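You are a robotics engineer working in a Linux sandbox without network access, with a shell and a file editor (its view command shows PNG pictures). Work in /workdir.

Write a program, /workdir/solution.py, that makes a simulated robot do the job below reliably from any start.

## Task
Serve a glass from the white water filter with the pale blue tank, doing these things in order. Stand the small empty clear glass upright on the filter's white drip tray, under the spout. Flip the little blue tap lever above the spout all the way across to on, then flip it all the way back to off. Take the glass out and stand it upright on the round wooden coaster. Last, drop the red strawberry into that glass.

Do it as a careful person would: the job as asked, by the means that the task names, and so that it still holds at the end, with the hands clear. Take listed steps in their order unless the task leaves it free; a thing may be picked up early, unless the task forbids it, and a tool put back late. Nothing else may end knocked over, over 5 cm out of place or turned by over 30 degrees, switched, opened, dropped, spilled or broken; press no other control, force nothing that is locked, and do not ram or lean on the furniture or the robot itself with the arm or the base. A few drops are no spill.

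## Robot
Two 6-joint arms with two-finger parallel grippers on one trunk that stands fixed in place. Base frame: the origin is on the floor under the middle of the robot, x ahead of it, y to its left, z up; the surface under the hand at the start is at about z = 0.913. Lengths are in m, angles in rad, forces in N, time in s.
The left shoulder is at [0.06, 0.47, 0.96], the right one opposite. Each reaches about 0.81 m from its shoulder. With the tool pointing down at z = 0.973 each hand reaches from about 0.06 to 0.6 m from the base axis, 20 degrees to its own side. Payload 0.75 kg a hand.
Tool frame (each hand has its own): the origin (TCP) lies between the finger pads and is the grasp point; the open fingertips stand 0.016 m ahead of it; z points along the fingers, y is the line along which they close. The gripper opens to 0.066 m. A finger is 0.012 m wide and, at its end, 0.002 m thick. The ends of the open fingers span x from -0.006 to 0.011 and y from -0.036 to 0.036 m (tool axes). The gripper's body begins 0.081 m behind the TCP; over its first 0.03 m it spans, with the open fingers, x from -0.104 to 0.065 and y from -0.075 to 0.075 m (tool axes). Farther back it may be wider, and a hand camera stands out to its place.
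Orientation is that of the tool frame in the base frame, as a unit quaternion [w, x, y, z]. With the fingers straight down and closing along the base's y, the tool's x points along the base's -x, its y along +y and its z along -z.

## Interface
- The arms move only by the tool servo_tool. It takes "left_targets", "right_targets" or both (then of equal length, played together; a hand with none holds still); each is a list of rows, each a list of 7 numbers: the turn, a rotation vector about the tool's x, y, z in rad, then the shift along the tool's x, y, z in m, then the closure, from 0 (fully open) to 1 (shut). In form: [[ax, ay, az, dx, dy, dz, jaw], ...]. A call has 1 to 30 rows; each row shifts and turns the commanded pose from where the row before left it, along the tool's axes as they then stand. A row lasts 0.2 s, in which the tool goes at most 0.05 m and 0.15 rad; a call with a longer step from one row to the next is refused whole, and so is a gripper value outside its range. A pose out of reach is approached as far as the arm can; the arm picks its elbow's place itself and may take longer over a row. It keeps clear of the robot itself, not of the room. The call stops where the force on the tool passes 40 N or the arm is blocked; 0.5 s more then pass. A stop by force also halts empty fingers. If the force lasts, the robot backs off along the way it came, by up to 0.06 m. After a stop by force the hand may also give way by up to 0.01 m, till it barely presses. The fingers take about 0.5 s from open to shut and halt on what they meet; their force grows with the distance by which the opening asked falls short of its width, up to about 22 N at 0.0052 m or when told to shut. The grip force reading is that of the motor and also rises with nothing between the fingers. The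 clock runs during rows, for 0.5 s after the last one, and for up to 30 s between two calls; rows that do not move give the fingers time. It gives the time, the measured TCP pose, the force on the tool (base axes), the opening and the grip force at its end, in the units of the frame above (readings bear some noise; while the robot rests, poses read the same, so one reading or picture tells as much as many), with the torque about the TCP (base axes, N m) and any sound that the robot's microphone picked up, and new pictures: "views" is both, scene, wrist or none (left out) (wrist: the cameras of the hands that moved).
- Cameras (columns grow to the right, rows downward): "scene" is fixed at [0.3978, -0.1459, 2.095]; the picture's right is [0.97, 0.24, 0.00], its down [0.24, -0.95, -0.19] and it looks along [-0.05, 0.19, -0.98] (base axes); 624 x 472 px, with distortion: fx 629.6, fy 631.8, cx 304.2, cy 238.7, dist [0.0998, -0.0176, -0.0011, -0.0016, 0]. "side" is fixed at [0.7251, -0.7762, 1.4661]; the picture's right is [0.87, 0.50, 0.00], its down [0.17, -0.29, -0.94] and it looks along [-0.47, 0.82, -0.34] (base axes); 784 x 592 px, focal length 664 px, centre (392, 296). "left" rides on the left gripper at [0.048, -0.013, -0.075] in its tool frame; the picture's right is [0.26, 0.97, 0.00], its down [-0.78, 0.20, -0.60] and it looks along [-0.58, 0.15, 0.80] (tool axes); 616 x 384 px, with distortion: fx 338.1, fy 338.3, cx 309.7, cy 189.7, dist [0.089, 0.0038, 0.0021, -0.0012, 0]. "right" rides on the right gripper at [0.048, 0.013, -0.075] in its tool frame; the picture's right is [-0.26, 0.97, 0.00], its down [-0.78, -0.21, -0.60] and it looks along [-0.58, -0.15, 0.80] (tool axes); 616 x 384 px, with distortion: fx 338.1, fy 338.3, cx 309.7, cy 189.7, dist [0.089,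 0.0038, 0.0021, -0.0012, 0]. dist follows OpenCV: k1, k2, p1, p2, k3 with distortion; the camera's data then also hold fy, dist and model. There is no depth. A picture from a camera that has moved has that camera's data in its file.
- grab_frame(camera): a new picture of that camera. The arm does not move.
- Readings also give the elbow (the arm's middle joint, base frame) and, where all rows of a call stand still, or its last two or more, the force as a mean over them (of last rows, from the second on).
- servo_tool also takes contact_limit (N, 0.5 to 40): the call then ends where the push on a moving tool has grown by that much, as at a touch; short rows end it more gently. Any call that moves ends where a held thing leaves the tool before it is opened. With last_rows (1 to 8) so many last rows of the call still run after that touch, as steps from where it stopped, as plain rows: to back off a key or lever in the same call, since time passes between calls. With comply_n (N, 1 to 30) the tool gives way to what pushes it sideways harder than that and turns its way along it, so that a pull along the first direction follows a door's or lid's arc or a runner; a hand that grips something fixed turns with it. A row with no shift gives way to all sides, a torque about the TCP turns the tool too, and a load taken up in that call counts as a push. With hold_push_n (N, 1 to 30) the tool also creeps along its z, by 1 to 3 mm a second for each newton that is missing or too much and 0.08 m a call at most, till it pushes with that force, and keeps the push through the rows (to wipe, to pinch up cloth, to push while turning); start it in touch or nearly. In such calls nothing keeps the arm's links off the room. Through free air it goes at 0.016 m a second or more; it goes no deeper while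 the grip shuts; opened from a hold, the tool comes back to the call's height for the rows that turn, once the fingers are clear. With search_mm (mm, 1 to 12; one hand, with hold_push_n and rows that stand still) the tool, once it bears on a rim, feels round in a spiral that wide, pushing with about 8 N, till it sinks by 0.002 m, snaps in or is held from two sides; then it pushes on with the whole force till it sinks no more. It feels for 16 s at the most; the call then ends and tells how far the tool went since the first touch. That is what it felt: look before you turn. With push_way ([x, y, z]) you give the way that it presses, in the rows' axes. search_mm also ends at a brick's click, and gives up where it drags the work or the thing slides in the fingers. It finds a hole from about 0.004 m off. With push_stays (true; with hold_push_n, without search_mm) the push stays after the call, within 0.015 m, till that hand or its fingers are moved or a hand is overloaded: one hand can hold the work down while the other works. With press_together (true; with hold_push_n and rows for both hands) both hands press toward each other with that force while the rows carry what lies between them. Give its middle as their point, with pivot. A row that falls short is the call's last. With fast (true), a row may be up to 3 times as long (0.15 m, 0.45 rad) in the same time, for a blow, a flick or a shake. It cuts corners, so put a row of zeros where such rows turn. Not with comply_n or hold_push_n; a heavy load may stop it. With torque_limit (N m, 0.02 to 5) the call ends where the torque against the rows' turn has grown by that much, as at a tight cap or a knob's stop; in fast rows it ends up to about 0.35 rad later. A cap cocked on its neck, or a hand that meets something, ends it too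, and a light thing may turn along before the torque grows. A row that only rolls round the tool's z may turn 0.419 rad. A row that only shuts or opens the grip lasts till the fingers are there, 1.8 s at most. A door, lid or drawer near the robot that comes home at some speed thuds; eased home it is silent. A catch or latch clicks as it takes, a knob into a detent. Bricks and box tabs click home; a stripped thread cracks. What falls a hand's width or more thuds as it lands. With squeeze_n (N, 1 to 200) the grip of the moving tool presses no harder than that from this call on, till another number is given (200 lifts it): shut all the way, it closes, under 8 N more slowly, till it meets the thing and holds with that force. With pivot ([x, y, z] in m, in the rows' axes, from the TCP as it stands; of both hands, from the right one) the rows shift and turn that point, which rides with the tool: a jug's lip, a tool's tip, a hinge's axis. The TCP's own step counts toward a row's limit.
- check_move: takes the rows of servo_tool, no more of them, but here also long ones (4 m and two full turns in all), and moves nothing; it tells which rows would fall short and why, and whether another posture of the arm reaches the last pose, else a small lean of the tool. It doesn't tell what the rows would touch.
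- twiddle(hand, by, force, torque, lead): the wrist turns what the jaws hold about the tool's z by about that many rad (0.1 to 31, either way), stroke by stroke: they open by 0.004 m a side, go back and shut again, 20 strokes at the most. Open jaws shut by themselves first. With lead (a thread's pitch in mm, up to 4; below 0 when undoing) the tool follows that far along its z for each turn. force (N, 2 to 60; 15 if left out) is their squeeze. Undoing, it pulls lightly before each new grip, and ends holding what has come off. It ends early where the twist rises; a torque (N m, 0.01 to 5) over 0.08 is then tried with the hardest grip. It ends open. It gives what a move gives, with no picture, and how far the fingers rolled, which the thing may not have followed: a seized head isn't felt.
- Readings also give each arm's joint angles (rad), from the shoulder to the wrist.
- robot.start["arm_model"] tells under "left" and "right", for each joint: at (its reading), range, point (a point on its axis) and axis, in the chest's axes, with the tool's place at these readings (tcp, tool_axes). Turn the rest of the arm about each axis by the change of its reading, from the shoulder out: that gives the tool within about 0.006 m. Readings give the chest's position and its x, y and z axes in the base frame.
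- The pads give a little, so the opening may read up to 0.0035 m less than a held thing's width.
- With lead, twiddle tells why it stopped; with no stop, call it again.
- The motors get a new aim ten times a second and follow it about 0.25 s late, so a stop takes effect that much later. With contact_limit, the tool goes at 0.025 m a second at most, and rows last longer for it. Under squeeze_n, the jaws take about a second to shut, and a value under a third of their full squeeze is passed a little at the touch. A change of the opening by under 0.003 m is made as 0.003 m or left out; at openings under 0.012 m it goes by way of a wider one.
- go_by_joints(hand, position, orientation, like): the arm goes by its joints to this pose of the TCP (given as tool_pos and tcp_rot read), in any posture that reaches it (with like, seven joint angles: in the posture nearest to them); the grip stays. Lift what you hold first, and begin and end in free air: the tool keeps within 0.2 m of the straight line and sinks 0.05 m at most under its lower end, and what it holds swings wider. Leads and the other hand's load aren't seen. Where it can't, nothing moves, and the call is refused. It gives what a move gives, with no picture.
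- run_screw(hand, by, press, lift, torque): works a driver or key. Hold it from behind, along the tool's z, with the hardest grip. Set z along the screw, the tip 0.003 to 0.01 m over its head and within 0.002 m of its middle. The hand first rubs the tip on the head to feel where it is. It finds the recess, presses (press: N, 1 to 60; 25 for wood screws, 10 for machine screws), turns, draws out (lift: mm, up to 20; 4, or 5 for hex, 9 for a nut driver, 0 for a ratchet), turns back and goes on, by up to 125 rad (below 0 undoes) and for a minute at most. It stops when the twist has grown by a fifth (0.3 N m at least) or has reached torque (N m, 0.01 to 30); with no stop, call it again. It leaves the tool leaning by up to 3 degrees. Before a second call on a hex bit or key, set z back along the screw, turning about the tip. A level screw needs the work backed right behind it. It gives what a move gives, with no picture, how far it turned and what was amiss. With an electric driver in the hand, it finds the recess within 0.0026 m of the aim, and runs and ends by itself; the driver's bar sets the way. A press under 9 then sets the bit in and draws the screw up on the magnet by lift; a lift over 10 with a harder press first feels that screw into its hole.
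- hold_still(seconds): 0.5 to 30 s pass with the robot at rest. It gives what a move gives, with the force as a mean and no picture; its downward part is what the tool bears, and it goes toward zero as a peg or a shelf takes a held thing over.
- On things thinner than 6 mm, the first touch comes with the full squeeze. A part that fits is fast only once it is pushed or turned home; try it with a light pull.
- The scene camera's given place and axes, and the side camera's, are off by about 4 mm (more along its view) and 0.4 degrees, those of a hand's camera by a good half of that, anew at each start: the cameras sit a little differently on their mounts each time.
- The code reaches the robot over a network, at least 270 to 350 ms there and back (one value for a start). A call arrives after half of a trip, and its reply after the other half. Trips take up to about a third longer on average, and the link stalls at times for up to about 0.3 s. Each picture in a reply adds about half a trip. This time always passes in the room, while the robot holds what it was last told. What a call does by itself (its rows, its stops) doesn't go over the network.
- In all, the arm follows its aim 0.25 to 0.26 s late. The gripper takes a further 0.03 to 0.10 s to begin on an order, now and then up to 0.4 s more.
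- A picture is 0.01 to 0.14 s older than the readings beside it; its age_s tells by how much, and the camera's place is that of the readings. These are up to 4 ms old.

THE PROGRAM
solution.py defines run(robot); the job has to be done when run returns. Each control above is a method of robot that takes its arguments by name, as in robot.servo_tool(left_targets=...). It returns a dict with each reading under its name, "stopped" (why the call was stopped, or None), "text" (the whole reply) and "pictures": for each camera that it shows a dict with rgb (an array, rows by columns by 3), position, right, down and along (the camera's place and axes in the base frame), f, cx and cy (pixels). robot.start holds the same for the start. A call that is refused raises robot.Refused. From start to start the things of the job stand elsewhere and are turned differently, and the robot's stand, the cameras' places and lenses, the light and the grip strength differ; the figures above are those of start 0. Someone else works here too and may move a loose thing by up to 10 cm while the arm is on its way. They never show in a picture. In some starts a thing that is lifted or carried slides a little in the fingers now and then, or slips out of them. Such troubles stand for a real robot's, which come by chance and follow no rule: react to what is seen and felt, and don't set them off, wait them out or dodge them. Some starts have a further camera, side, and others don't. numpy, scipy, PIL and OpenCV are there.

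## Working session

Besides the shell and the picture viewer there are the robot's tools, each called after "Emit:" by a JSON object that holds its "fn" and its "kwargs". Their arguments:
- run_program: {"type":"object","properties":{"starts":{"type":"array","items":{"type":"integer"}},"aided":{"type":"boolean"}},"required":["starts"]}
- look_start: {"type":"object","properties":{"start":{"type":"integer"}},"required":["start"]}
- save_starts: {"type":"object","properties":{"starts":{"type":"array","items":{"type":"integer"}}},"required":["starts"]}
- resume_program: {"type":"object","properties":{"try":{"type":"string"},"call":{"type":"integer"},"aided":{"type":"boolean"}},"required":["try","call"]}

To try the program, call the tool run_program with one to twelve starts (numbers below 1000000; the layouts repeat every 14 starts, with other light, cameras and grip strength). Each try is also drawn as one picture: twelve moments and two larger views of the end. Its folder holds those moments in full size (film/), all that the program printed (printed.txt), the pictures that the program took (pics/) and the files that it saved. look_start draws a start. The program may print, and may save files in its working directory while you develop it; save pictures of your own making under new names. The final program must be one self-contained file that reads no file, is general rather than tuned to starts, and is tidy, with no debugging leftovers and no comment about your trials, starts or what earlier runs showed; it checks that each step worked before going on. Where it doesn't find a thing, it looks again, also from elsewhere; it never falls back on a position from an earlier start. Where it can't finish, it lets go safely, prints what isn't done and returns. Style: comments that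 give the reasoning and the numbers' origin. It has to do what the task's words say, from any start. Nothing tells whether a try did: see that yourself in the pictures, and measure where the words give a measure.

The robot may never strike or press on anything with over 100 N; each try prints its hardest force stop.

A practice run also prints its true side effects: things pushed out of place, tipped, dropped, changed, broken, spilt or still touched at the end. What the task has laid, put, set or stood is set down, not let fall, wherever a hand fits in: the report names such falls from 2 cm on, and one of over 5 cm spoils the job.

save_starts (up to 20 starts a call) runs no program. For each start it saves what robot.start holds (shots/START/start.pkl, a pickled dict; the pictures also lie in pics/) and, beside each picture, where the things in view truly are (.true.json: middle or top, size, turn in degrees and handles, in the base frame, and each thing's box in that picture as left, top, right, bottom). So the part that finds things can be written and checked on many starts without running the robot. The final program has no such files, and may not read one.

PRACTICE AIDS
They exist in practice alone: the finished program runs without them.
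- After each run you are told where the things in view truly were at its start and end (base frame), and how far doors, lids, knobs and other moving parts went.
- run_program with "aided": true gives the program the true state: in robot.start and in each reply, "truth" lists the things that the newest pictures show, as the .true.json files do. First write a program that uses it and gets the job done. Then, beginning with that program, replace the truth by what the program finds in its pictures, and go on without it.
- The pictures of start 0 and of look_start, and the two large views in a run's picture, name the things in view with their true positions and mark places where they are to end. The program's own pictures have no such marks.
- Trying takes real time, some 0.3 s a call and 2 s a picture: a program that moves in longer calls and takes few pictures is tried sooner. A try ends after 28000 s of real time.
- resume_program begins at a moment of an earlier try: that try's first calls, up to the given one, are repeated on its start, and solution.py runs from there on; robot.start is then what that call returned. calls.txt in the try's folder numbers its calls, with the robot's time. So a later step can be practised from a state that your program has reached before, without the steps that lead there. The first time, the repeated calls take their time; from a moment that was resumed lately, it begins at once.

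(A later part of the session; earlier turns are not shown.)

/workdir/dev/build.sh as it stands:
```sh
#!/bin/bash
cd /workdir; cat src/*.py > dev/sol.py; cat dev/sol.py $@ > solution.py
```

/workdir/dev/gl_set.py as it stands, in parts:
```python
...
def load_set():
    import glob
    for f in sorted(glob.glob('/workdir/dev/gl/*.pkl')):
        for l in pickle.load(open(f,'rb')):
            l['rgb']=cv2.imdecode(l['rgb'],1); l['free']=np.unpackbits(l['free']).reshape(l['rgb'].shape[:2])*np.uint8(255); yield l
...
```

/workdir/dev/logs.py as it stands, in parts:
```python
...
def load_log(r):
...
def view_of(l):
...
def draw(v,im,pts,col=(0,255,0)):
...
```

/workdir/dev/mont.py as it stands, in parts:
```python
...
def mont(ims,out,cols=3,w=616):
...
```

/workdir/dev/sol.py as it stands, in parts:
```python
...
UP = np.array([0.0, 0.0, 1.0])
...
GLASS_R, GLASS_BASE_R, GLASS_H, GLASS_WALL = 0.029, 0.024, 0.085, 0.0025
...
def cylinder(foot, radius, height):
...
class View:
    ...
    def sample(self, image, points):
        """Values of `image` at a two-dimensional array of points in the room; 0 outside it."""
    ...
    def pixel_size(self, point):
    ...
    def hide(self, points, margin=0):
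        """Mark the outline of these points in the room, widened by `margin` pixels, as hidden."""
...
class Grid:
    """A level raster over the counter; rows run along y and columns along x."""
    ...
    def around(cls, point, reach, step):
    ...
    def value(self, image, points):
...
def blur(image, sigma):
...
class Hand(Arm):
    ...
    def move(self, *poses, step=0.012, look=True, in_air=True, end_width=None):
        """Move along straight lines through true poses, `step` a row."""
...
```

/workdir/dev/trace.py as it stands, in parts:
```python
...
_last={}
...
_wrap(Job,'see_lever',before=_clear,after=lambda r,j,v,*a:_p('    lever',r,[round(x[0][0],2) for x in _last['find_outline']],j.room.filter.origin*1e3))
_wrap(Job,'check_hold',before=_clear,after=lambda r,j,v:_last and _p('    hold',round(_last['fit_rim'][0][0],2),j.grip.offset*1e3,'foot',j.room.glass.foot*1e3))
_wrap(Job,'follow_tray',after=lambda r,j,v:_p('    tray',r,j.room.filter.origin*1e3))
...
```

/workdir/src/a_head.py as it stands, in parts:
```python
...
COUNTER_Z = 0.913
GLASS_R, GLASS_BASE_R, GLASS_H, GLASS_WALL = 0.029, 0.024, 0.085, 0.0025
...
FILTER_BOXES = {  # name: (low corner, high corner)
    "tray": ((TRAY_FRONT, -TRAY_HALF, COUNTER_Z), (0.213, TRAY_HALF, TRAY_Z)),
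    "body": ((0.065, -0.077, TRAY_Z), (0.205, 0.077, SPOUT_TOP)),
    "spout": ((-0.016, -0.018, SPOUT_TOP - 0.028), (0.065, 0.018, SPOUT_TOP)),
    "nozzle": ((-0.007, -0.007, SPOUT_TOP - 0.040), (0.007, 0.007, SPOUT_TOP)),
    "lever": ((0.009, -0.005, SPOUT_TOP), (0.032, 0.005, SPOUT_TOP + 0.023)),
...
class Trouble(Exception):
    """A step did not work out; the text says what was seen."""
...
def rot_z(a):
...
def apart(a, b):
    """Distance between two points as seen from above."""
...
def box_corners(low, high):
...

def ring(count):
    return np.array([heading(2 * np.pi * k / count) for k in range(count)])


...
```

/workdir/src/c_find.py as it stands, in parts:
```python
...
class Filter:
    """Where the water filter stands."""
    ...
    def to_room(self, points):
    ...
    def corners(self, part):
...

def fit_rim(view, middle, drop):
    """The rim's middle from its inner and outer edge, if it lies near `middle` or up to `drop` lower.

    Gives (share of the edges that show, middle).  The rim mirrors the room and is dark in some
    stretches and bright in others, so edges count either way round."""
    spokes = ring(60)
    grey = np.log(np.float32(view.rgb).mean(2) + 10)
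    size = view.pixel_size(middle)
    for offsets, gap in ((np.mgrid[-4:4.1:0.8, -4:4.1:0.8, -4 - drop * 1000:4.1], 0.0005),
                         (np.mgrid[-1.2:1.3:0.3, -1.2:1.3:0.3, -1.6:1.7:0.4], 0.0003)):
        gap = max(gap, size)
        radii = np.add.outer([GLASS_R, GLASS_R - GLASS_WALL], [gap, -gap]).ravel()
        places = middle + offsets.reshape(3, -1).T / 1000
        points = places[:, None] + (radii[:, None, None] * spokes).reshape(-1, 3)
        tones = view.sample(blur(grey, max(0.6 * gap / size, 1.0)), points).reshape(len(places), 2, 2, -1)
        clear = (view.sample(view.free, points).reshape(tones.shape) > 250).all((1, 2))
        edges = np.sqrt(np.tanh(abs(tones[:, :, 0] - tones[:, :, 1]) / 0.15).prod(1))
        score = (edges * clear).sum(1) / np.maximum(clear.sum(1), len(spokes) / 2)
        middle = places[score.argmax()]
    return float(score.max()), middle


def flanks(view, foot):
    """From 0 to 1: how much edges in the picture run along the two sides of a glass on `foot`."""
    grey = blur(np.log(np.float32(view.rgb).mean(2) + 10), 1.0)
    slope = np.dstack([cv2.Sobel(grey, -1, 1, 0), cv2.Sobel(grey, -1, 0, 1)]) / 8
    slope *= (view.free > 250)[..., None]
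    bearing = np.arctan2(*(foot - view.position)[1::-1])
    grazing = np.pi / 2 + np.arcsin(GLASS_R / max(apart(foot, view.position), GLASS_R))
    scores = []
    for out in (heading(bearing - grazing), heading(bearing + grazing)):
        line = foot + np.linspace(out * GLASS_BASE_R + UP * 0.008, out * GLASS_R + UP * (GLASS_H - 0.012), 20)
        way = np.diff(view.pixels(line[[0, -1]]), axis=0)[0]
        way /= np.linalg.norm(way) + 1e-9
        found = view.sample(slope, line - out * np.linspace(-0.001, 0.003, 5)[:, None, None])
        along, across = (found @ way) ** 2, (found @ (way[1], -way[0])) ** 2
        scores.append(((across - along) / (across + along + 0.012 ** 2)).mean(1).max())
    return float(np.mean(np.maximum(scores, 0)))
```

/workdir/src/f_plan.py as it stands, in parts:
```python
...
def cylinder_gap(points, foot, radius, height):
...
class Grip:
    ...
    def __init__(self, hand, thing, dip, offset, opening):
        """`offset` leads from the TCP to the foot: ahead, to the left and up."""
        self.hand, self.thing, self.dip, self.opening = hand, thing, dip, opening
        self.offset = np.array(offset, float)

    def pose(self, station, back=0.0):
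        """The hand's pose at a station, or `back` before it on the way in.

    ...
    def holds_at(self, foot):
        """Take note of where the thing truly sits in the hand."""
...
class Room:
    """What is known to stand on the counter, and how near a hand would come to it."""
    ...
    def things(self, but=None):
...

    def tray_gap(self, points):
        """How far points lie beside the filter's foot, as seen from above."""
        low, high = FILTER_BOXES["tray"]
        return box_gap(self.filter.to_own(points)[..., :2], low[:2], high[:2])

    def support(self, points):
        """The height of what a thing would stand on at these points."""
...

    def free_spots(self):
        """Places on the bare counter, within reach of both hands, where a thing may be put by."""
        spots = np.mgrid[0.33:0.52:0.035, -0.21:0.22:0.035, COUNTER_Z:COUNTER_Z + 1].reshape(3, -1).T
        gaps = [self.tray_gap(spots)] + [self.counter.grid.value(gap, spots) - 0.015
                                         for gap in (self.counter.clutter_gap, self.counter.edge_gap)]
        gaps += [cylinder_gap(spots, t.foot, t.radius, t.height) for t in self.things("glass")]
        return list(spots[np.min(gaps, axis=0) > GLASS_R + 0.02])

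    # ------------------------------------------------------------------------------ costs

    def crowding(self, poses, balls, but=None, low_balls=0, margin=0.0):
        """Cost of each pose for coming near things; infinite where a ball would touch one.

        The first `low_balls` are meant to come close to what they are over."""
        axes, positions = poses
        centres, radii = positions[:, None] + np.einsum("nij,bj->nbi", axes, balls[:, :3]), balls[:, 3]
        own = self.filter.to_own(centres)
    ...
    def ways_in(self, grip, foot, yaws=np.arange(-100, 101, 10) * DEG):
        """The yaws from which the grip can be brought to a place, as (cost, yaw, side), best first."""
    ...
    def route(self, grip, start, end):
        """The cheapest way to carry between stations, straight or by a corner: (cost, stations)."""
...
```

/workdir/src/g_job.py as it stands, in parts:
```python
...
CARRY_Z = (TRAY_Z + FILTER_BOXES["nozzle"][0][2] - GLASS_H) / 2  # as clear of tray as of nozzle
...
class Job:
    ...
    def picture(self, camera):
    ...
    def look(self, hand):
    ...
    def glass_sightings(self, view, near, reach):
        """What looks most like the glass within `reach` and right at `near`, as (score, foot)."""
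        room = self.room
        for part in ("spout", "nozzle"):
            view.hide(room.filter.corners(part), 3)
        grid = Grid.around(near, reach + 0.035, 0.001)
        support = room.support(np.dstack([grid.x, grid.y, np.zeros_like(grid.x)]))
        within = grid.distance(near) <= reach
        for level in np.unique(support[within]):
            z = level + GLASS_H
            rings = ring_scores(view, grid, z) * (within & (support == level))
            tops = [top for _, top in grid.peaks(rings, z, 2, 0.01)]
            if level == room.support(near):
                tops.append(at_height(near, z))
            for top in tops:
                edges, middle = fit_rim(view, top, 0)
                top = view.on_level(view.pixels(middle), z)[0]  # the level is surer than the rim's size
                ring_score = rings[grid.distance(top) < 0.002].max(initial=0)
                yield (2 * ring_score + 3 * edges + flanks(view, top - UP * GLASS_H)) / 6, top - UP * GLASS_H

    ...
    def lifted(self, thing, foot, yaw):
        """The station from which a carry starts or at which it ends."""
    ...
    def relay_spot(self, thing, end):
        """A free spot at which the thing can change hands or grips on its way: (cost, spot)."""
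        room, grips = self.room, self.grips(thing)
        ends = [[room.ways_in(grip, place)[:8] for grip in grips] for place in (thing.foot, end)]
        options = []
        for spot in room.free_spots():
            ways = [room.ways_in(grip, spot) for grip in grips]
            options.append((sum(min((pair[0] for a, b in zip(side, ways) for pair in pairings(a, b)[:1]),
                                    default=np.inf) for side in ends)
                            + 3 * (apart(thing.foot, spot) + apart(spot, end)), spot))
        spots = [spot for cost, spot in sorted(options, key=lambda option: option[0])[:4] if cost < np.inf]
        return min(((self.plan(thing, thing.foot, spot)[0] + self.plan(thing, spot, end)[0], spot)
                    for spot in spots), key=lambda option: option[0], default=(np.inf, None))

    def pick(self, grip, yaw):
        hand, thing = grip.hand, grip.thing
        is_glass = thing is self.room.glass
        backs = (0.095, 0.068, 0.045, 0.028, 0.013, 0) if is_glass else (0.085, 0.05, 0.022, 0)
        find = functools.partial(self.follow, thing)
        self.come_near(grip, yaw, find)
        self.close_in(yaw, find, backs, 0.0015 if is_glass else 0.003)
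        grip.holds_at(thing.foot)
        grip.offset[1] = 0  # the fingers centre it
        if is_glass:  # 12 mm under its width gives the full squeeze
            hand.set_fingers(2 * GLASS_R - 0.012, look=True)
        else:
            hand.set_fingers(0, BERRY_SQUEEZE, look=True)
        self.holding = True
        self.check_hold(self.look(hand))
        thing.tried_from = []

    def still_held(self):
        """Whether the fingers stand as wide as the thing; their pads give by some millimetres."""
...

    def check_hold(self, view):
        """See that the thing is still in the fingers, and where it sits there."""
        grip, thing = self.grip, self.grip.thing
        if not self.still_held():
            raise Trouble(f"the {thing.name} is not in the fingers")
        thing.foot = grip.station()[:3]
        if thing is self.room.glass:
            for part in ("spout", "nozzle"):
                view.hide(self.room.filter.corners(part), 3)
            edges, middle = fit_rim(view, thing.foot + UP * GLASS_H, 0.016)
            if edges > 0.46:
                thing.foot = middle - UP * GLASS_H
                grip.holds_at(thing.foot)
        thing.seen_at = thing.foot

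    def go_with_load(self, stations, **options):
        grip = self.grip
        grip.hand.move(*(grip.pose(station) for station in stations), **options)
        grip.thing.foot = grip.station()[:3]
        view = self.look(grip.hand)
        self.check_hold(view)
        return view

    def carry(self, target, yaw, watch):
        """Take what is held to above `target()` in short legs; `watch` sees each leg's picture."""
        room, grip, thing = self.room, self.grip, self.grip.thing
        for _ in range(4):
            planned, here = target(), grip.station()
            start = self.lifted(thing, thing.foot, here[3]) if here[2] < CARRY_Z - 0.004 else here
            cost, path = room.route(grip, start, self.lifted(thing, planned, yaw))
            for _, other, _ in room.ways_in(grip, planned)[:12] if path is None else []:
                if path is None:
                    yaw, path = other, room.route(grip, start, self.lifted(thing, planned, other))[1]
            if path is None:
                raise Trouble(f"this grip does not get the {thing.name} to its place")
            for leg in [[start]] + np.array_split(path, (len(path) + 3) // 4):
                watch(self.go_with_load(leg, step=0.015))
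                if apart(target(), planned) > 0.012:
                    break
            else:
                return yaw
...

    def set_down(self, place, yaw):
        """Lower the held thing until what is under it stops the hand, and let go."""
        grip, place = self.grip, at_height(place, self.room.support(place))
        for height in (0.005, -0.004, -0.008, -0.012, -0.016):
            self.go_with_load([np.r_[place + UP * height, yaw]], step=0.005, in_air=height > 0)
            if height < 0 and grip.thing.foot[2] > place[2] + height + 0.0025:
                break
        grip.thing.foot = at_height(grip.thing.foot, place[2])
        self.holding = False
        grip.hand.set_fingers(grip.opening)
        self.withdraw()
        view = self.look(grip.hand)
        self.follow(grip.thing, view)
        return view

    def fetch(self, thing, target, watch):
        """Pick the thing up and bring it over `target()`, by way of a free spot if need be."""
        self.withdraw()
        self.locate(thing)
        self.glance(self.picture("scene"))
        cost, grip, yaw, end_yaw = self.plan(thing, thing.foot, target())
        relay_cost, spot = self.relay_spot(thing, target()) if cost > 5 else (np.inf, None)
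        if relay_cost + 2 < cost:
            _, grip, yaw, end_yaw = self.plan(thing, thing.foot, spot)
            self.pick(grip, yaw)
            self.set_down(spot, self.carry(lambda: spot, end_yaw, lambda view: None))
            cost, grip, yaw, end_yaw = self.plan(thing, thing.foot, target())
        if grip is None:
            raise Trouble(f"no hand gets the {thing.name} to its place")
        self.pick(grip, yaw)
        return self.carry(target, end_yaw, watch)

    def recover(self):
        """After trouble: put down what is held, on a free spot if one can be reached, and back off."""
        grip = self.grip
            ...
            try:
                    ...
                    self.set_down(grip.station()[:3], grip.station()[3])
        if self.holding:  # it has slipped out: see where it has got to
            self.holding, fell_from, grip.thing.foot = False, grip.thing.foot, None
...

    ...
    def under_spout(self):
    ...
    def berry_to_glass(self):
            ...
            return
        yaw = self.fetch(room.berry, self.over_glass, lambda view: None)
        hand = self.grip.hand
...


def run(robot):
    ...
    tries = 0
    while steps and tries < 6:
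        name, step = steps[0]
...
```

View /workdir/pics/a.png

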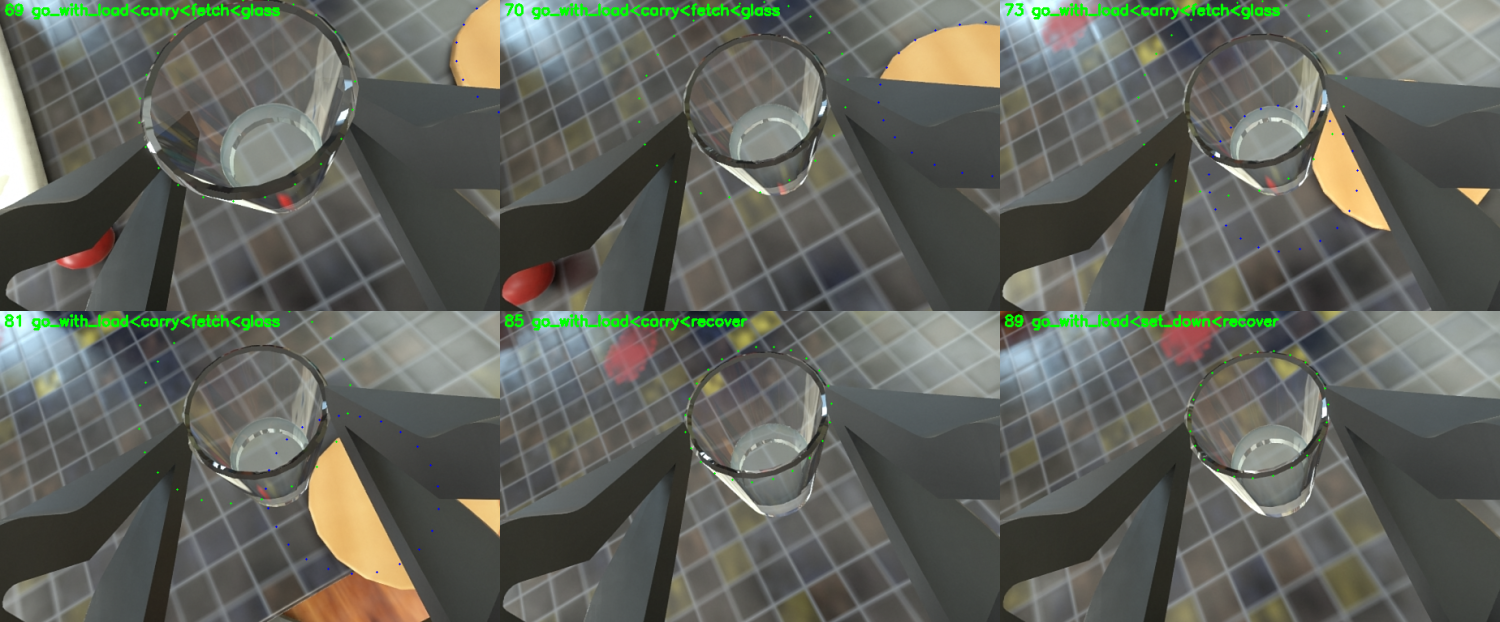

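```bash
cd /workdir; python3 - <<'E'
import re,glob,numpy as np
S=[]
for r in sorted(glob.glob('runs/01[56]_*')+glob.glob('runs/02[2-9]_*')):
    t=open(r+'/trace.txt').read(); first=None; mx=np.zeros(3)
    for m in re.finditer(r'^#(\d+) (\w+)[^\n]*\n    hold ([\d.]+) \[([^\]]*)\]',t,re.M):
        o=np.array(m[4].split(),float)
        if m[2]=='pick': first=o
        S.append((float(m[3]),r[5:],int(m[1]),*(o-first)))
S=[s for s in S if s[1]!='023_start20']
print(len(S),np.percentile([s[0] for s in S],[0,1,5,25,50]))
for s in sorted(S)[:10]: print(s[:3],np.round(s[3:],1))
D=np.array([s[3:] for s in S]); print(np.percentile(D,[0,1,50,99,100],axis=0).round(1))
for s in sorted(S,key=lambda s:s[5])[:6]: print(s[:3],np.round(s[3:],1))
E
```

```text
858 [0.38 0.49 0.54 0.62 0.69]
(0.38, '022_start107', 28) [ 0.5 -0.7  0.1]
(0.43, '022_start111', 15) [ 0.6 -0.6 -0.1]
(0.44, '016_start10', 13) [ 0.6 -0.3 -0.4]
(0.44, '016_start103', 18) [ 0.5 -0.1 -0.2]
(0.45, '016_start101', 14) [0.2 0.4 0.1]
(0.46, '015_start8', 16) [ 0.9 -0.2 -0.2]
(0.46, '023_start112', 13) [-0.9  0.4  0.3]
(0.46, '023_start113', 33) [ 2.   0.4 -3.3]
(0.49, '023_start117', 18) [ 1.2  0.3 -1.9]
(0.49, '023_start21', 13) [ 0.2 -0.1 -0.6]
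[[ -4.3  -2.3 -26.5]
 [ -2.9  -1.5 -21.2]
 [  0.1  -0.1  -0.1]
 [  2.6   1.6   3.4]
 [  3.4   2.5   6.8]]
(0.66, '023_start119', 15) [ -1.3  -0.1 -26.5]
(0.65, '023_start119', 13) [ -1.2   0.3 -25.7]
(0.68, '023_start119', 16) [ -0.5  -0.3 -25.7]
(0.68, '023_start119', 17) [ -1.6  -0.1 -25.5]
(0.68, '023_start119', 14) [ -1.3  -0.4 -25.3]
(0.7, '016_start101', 42) [  1.8   1.3 -22. ]
```

```bash
cd /workdir; for r in 023_start119 016_start101; do echo $r; grep -E '^PICK|^    hold' runs/$r/trace.txt | sed -E 's/foot.*//; s/ +/ /g; s/hold//' | tr '\n' ';'; echo; done; cd dev; cat > /tmp/m.py <<'E'
import sys; sys.path.insert(0,'/workdir/dev')
from logs import *
from mont import mont
ims=[]
for r,k in (('022_start107',28),('022_start111',15),('016_start103',18),('023_start113',33),('023_start119',15),('016_start101',42)):
    l=load_log(r)[k]; v=view_of(l); im=v.rgb[...,::-1].copy(); draw(v,im,cylinder(l['glass']+UP*GLASS_H,GLASS_R,0)); cv2.putText(im,f"{r} {k}",(5,18),0,.6,(0,255,0),2); ims.append(im)
mont(ims,'/workdir/pics/a.png',3,500)
E
python3 /tmp/m.py
```

```text
023_start119
PICK glass left 30 10 [578. 136.5 913. ];  0.6 [ 2.5 -0.9 -62.8] ;  0.56 [ 0. -0.2 -67.9] ;  0.66 [ 0.5 -1.7 -83.5] ;  0.78 [ 1. -1. -83.3] ;  0.82 [ 0.3 -1.7 -83.3] ;  0.91 [ -0.3 -0.6 -82.7] ;  0.65 [ 1.3 -0.6 -88.5] ;  0.68 [ 1.2 -1.3 -88.1] ;  0.66 [ 1.2 -1. -89.3] ;  0.68 [ 2. -1.2 -88.5] ;  0.68 [ 0.9 -1. -88.3] ;PICK glass left 30 10 [494.7 287.5 929. ];  0.78 [ 3.3 -0.9 -64.5] ;  0.69 [ 4.3 -1.4 -64.9] ;  0.74 [ 3.5 -1.3 -64.9] ;  0.74 [ 4. -1.3 -64.9] ;  0.61 [ 2.9 -1.3 -64.5] ;  0.64 [ 4. -1.2 -64.9] ;  0.52 [ 3.1 -0.6 -64.4] ;  0.55 [ 0.4 -1.7 -64.4] ;  0.63 [ 0.5 -1. -64.4] ;  0.67 [ 1.1 -1.1 -64.6] ;  0.65 [ 1.1 -1.1 -64.6] ;  0.71 [ 0.9 -0.9 -64.6] ;  0.71 [ 1.2 -1.3 -64.6] ;  0.72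 [ -0.4 -1.6 -64.2] ;PICK strawberry right 50 80 [350. 120. 913.];
016_start101
PICK glass left 30 -30 [416. -96. 913.];  0.69 [ 3.3 -1.6 -64.2] ;  0.77 [ 4.3 -2.3 -64.2] ;  0.66 [ 4.3 -1.1 -64.4] ;  0.61 [ 4.1 -0.6 -64. ] ;  0.69 [ 3.5 -1.5 -64.4] ;  0.77 [ 2.6 -1.1 -63.7] ;  0.75 [ 3.5 -1.2 -64.1] ;  0.45 [ 3.5 -1.2 -64.1] ;  0.77 [ 3.5 -1.8 -64.5] ;  0.87 [ 4. -1.3 -64.5] ;PICK glass right 30 40 [504.4 91.5 929. ];  0.73 [ 4.1 -0.6 -65.4] ;  0.76 [ 5. 0.1 -67. ] ;  0.88 [ 3.3 -0.8 -74.6] ;  0.82 [ 5.5 0.6 -86.2] ;  0.74 [ 7.1 -0.7 -86.2] ;  0.72 [ 5.5 1.1 -86.8] ;  0.67 [ 5.6 0.5 -86.8] ;  0.61 [ 4.3 1.8 -86.4] ;  0.63 [ 4. -0.1 -86. ] ;  0.7 [ 5.9 0.7 -87.4] ;  0.67 [ 3.5 1.5 -87.3] ;PICK strawberry right 50 10 [ 318. -128. 913.];
```

View /workdir/pics/a.png

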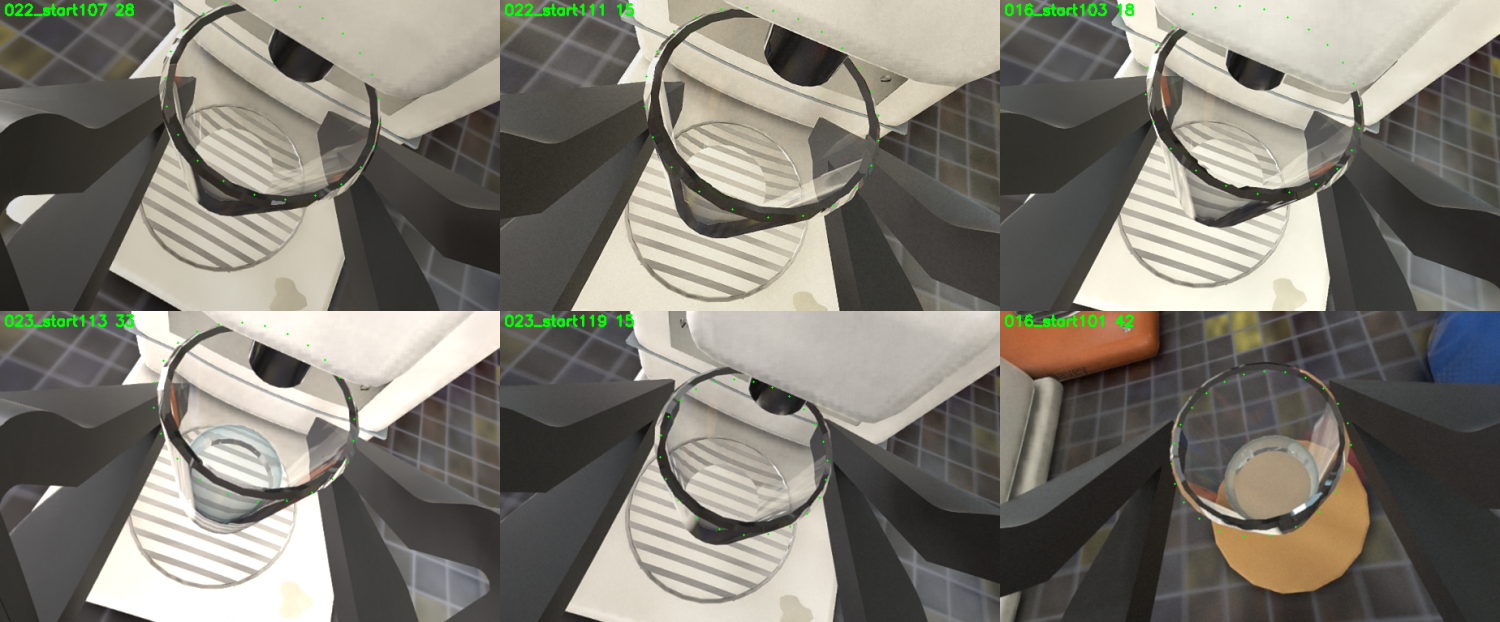

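```bash
cd /workdir; python3 - <<'E'
p='src/a_head.py'; s=open(p).read()
s=s.replace('''def ring(count):''','''def lattice(low, high, step):
    """Points that fill a box; its corners and their spacing are given in millimetres."""
    axes = (np.arange(a, b + step / 2, step) for a, b in zip(low, high))
    return np.stack(np.meshgrid(*axes), -1).reshape(-1, 3) / 1000


def ring(count):''')
open(p,'w').write(s)

p='src/c_find.py'; s=open(p).read()
a=s.index("def fit_rim("); b=s.index("def flanks(")
s=s[:a]+'''def fit_rim(view, middle, offsets=lattice((-4, -4, -4), (4, 4, 4), 0.8)):
    """The rim's middle from its inner and outer edge, if it lies at one of `offsets` from `middle`.

    Gives (share of the edges that show, middle).  The rim mirrors the room and is dark in some
    stretches and bright in others, so edges count either way round."""
    spokes = ring(60)
    grey = np.log(np.float32(view.rgb).mean(2) + 10)
    size = view.pixel_size(middle)
    for offsets, gap in ((offsets, 0.0005), (lattice((-1.2, -1.2, -1.5), (1.2, 1.2, 1.5), 0.3), 0.0003)):
        gap = max(gap, size)
        radii = np.add.outer([GLASS_R, GLASS_R - GLASS_WALL], [gap, -gap]).ravel()
        places = middle + offsets
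        points = places[:, None] + (radii[:, None, None] * spokes).reshape(-1, 3)
        tones, free = np.moveaxis(view.sample(
            np.dstack([blur(grey, max(0.6 * gap / size, 1.0)), np.float32(view.free)]), points
        ).reshape(len(places), 2, 2, len(spokes), 2), -1, 0)
        clear = (free > 250).all((1, 2))
        edges = np.sqrt(np.tanh(abs(tones[:, :, 0] - tones[:, :, 1]) / 0.15).prod(1))
        score = (edges * clear).sum(1) / np.maximum(clear.sum(1), len(spokes) / 2)
        middle = places[score.argmax()]
    return float(score.max()), middle


'''+s[b:]
open(p,'w').write(s)

p='src/f_plan.py'; s=open(p).read()
s=s.replace('''        self.offset = np.array(offset, float)
''','''        self.offset = np.array(offset, float)
        self.taken_from = None
        self.unseen = 0  # pictures in a row that did not show how the thing sits in the hand
''')
a=s.index("    def free_spots("); b=s.index("    # ------------------------------------------------------------------------------ costs")
s=s[:a]+'''    def free_spots(self, thing):
        """Places on the bare counter, within reach of both hands, where a thing may be put by."""
        spots = lattice((330, -210, 0), (505, 210, 0), 35) + UP * COUNTER_Z
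        gaps = [self.tray_gap(spots)] + [self.counter.grid.value(gap, spots) - 0.015
                                         for gap in (self.counter.clutter_gap, self.counter.edge_gap)]
        gaps += [cylinder_gap(spots, t.foot, t.radius, t.height) for t in self.things(thing.name)]
        return list(spots[np.min(gaps, axis=0) > GLASS_R + 0.02])

    def bears_glass(self, place):
        """Whether the glass would stand level here, well away from any edge."""
        return (np.ptp(self.support(place + ring(24) * (GLASS_BASE_R + 0.008))) == 0
                and self.counter.grid.value(self.counter.edge_gap, place) > 0.05)

'''+s[b:]
open(p,'w').write(s)

p='src/g_job.py'; s=open(p).read()
s=s.replace("edges, middle = fit_rim(view, top, 0)","edges, middle = fit_rim(view, top)")
s=s.replace("for spot in room.free_spots():","for spot in room.free_spots(thing):")
s=s.replace('''        grip.holds_at(thing.foot)
        grip.offset[1] = 0  # the fingers centre it
''','''        grip.taken_from = thing.foot
        grip.holds_at(thing.foot)
        grip.offset[1] = 0  # the fingers centre it
''')
a=s.index("    def check_hold("); b=s.index("    def set_down(")
s=s[:a]+'''    def check_hold(self, view):
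        """See that the thing is still in the fingers, and where it sits there."""
        grip, thing = self.grip, self.grip.thing
        if not self.still_held():
            raise Trouble(f"the {thing.name} is not in the fingers")
        station = grip.station()
        if thing is self.room.glass:
            self.room.hide_spout(view)
            rim = station[:3] + UP * GLASS_H
            edges, middle = fit_rim(view, rim, lattice((-4, -4, -12), (4, 4, 4), 0.8))
            if edges < 0.58:  # it may have slid far: down, and out towards the fingertips
                far = fit_rim(view, rim, lattice((-6, -2.4, -44), (24, 2.4, 4), 0.8) @ rot_z(station[3]).T)
                edges, middle = far if far[0] > edges + 0.06 else (edges, middle)
            grip.unseen = 0 if edges > 0.46 else grip.unseen + 1
            if not grip.unseen:
                grip.holds_at(middle - UP * GLASS_H)
        thing.foot = thing.seen_at = grip.station()[:3]

    def hold_is_poor(self):
        """Whether the glass hangs by the last of its rim or by the fingertips, or sits who knows how."""
        ahead, _, up = self.grip.offset
        return self.grip.thing is self.room.glass and (
            up + GLASS_H < 0.005 or ahead > 0.014 or self.grip.unseen > 1)

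    def go_with_load(self, stations, **options):
        grip = self.grip
        grip.hand.move(*(grip.pose(station) for station in stations), **options)
        grip.thing.foot = grip.station()[:3]
        view = self.look(grip.hand)
        self.check_hold(view)
        return view

    def carry(self, target, yaw, watch=None, any_hold=False):
        """Take what is held to above `target()` in short legs; `watch` sees each leg's picture."""
        room, grip, thing = self.room, self.grip, self.grip.thing
        for _ in range(6):
            planned, offset, here = target(), grip.offset, grip.station()
            start = self.lifted(thing, thing.foot, here[3]) if here[2] < CARRY_Z - 0.004 else here
            path = room.route(grip, start, self.lifted(thing, planned, yaw))[1]
            for _, other, _ in room.ways_in(grip, planned)[:12] if path is None else []:
                if path is None:
                    yaw, path = other, room.route(grip, start, self.lifted(thing, planned, other))[1]
            if path is None:
                raise Trouble(f"this grip does not get the {thing.name} to its place")
            for leg in [[start]] + np.array_split(path, (len(path) + 3) // 4):
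                if self.hold_is_poor() and not any_hold:
                    raise Trouble("the glass has slid in the fingers")
                view = self.go_with_load(leg, step=0.015)
                if watch:
                    watch(view)
                # If the place has moved, or the thing hangs lower, the way has to be planned anew.
                if apart(target(), planned) > 0.012 or grip.offset[2] < offset[2] - 0.007:
                    break
            else:
                return yaw
        raise Trouble(f"the {thing.name} does not get to its place")

'''+s[b:]
s=s.replace("self.set_down(spot, self.carry(lambda: spot, end_yaw, lambda view: None))","self.set_down(spot, self.carry(lambda: spot, end_yaw))")
s=s.replace("def fetch(self, thing, target, watch):","def fetch(self, thing, target, watch=None):")
s=s.replace("self.fetch(room.berry, self.over_glass, lambda view: None)","self.fetch(room.berry, self.over_glass)")
a=s.index("    def recover("); b=s.index("        if self.holding:  # it has slipped out")
s=s[:a]+'''    def put_by(self):
        """Put down what is held: the strawberry where it came from, the glass as near by as can be."""
        room, grip = self.room, self.grip
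        here = grip.station()
        if grip.thing is room.berry:
            spot = grip.taken_from
        elif room.bears_glass(here[:3]):
            return self.set_down(here[:3], here[3])
        else:
            spots = [spot for spot in room.free_spots(grip.thing) if room.ways_in(grip, spot)]
            spot = min([*spots, grip.taken_from], key=lambda spot: apart(spot, here))
        return self.set_down(spot, self.carry(lambda: spot, here[3], any_hold=True))

    def recover(self):
        """After trouble: put down what is held and back off."""
        grip = self.grip
        if self.holding and self.still_held():
            try:
                self.put_by()
            except Trouble:
                if self.holding and self.still_held():
                    self.set_down(grip.station()[:3], grip.station()[3])
'''+s[b:]
s=s.replace('''        for part in ("spout", "nozzle"):
            view.hide(room.filter.corners(part), 3)
        grid = Grid.around(near''','''        room.hide_spout(view)
        grid = Grid.around(near''')
s=s.replace("while steps and tries < 6:","while steps and tries < 8:")
open(p,'w').write(s)
p='src/f_plan.py'; s=open(p).read()
s=s.replace('''    def tray_gap(self''','''    def hide_spout(self, view):
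        """Mark the spout as hiding what is behind it, with 1.5 mm to spare on every side."""
        for part in ("spout", "nozzle"):
            low, high = FILTER_BOXES[part]
            view.hide(self.filter.to_room(box_corners(np.add(low, -0.0015), np.add(high, 0.0015))), 2)

    def tray_gap(self''')
open(p,'w').write(s)
p='dev/trace.py'; s=open(p).read()
s=s.replace("round(_last['fit_rim'][0][0],2),j.grip.offset","*[round(x[0],2) for x in _last['fit_rim']],j.grip.offset")
open(p,'w').write(s)
E
dev/build.sh dev/trace.py; cd dev; cat > t_h.py <<'E'
from logs import *
import time
for r,ks in (('023_start20',(69,70,71,73,77,81,85)),('022_start107',(28,)),('022_start111',(15,)),('016_start10',(13,)),('016_start103',(18,)),('016_start101',(14,)),('023_start113',(33,)),('015_start8',(16,)),('023_start112',(13,))):
    L=load_log(r)
    for k in ks:
        l=L[k]; v=view_of(l); room=Room(); room.filter=Filter(*l['filter'][0][:2],l['filter'][1]); room.hide_spout(v)
        A=l['pose'][0]; yaw=np.arctan2(A[0,1],-A[1,1]); rim=l['glass']+UP*GLASS_H; t=time.time()
        a=fit_rim(v,rim,lattice((-4,-4,-12),(4,4,4),.8)); b=fit_rim(v,rim,lattice((-6,-2.4,-44),(24,2.4,4),.8)@rot_z(yaw).T)
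        print(r,k,round(a[0],2),(a[1]-rim)@rot_z(yaw)*1e3,round(b[0],2),(b[1]-rim)@rot_z(yaw)*1e3,round(time.time()-t,1))
E
python3 t_h.py
```

```text
023_start20 69 0.75 [ 0.4 -0.4 -1.1] 0.73 [ 0.6 -0.4 -1.4] 0.7
023_start20 70 0.39 [ 4.6 -1.8  1.9] 0.63 [ 14.5   0.  -30. ] 0.3
023_start20 71 0.38 [ 4.3 -2.4  0.8] 0.66 [ 13.5   0.9 -29.9] 0.3
023_start20 73 0.36 [ 2.6  3.2 -7.5] 0.59 [ 13.7  -1.7 -28.2] 0.3
023_start20 77 0.39 [ 3.6 -3.9  4.1] 0.66 [ 14.    0.8 -31.2] 0.3
023_start20 81 0.38 [ 5.5 -2.6 -2.8] 0.66 [ 13.5   0.5 -30.9] 0.3
023_start20 85 0.64 [ 1.9 -0.5 -2.4] 0.65 [ 1.6 -0.2 -1.9] 0.6
022_start107 28 0.46 [-2.1 -0.1 -0.2] 0.47 [-2.   0.  -0.5] 0.3
022_start111 15 0.34 [ 0.7 -3.7 -9.6] 0.38 [ -2.5   1.5 -32.3] 0.5
016_start10 13 0.76 [ 2.2  0.1 -0.3] 0.74 [ 2.3  0.2 -0.3] 0.3
016_start103 18 0.39 [-0.1 -1.6 -5.7] 0.43 [  1.2  -2.4 -34.3] 0.5
016_start101 14 0.44 [ 1.6 -1.9 -7.1] 0.47 [ 13.5  -2.7 -44.7] 0.3
023_start113 33 0.47 [  4.   -1.8 -10.7] 0.5 [ 11.7  -3.6 -34.2] 0.3
015_start8 16 0.33 [  2.4   0.3 -10.3] 0.43 [ -1.8  -2.5 -31.9] 0.5
023_start112 13 0.4 [ 2.7  2.7 -8.2] 0.41 [  6.5  -1.3 -34.5] 0.3
```

```bash
cd /workdir; python3 - <<'E'
p='src/g_job.py'; s=open(p).read()
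a=s.index("            edges, middle = fit_rim(view, rim, lattice((-4"); b=s.index("        thing.foot = thing.seen_at = grip.station()")
s=s[:a]+'''            edges, middle = fit_rim(view, rim, lattice((-4, -4, -12), (4, 4, 4), 0.8))
            if edges < 0.56:  # it may have slid far: down, and out towards the fingertips
                far = fit_rim(view, rim, lattice((-6, -2.4, -44), (24, 2.4, 4), 0.8) @ rot_z(station[3]).T)
                edges, middle = far if far[0] > 0.56 else (edges, middle)
            # Chance fits reach 0.5, so a weaker one counts only where the rim was expected.
            if edges > (0.45 if np.linalg.norm(middle - rim) < 0.004 else 0.54):
                grip.holds_at(middle - UP * GLASS_H)
                grip.unseen = 0
            elif apart(rim, self.under_spout()) > 0.06:  # nearer, the spout hides most of the rim
                grip.unseen += 1
'''+s[b:]
open(p,'w').write(s)
E
dev/build.sh dev/trace.py; grep -n 'go_with\|servo' runs/023_start20/calls.txt | head -3; sed -n '1,3p;100,112p' runs/023_start20/calls.txt | cut -c1-200
```

```text
6:6 11.0 s servo_tool
7:7 13.4 s servo_tool
8:8 15.7 s servo_tool
1 0.5 s grab_frame
2 2.1 s grab_frame
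3 6.7 s go_by_joints
100 199.0 s go_by_joints
101 199.3 s grab_frame
102 201.8 s servo_tool
103 204.3 s servo_tool
104 206.8 s servo_tool
105 209.1 s servo_tool
106 211.4 s servo_tool
107 213.7 s servo_tool
108 216.4 s servo_tool
109 218.5 s servo_tool
110 221.5 s servo_tool
111 224.1 s servo_tool
112 226.3 s servo_tool
```

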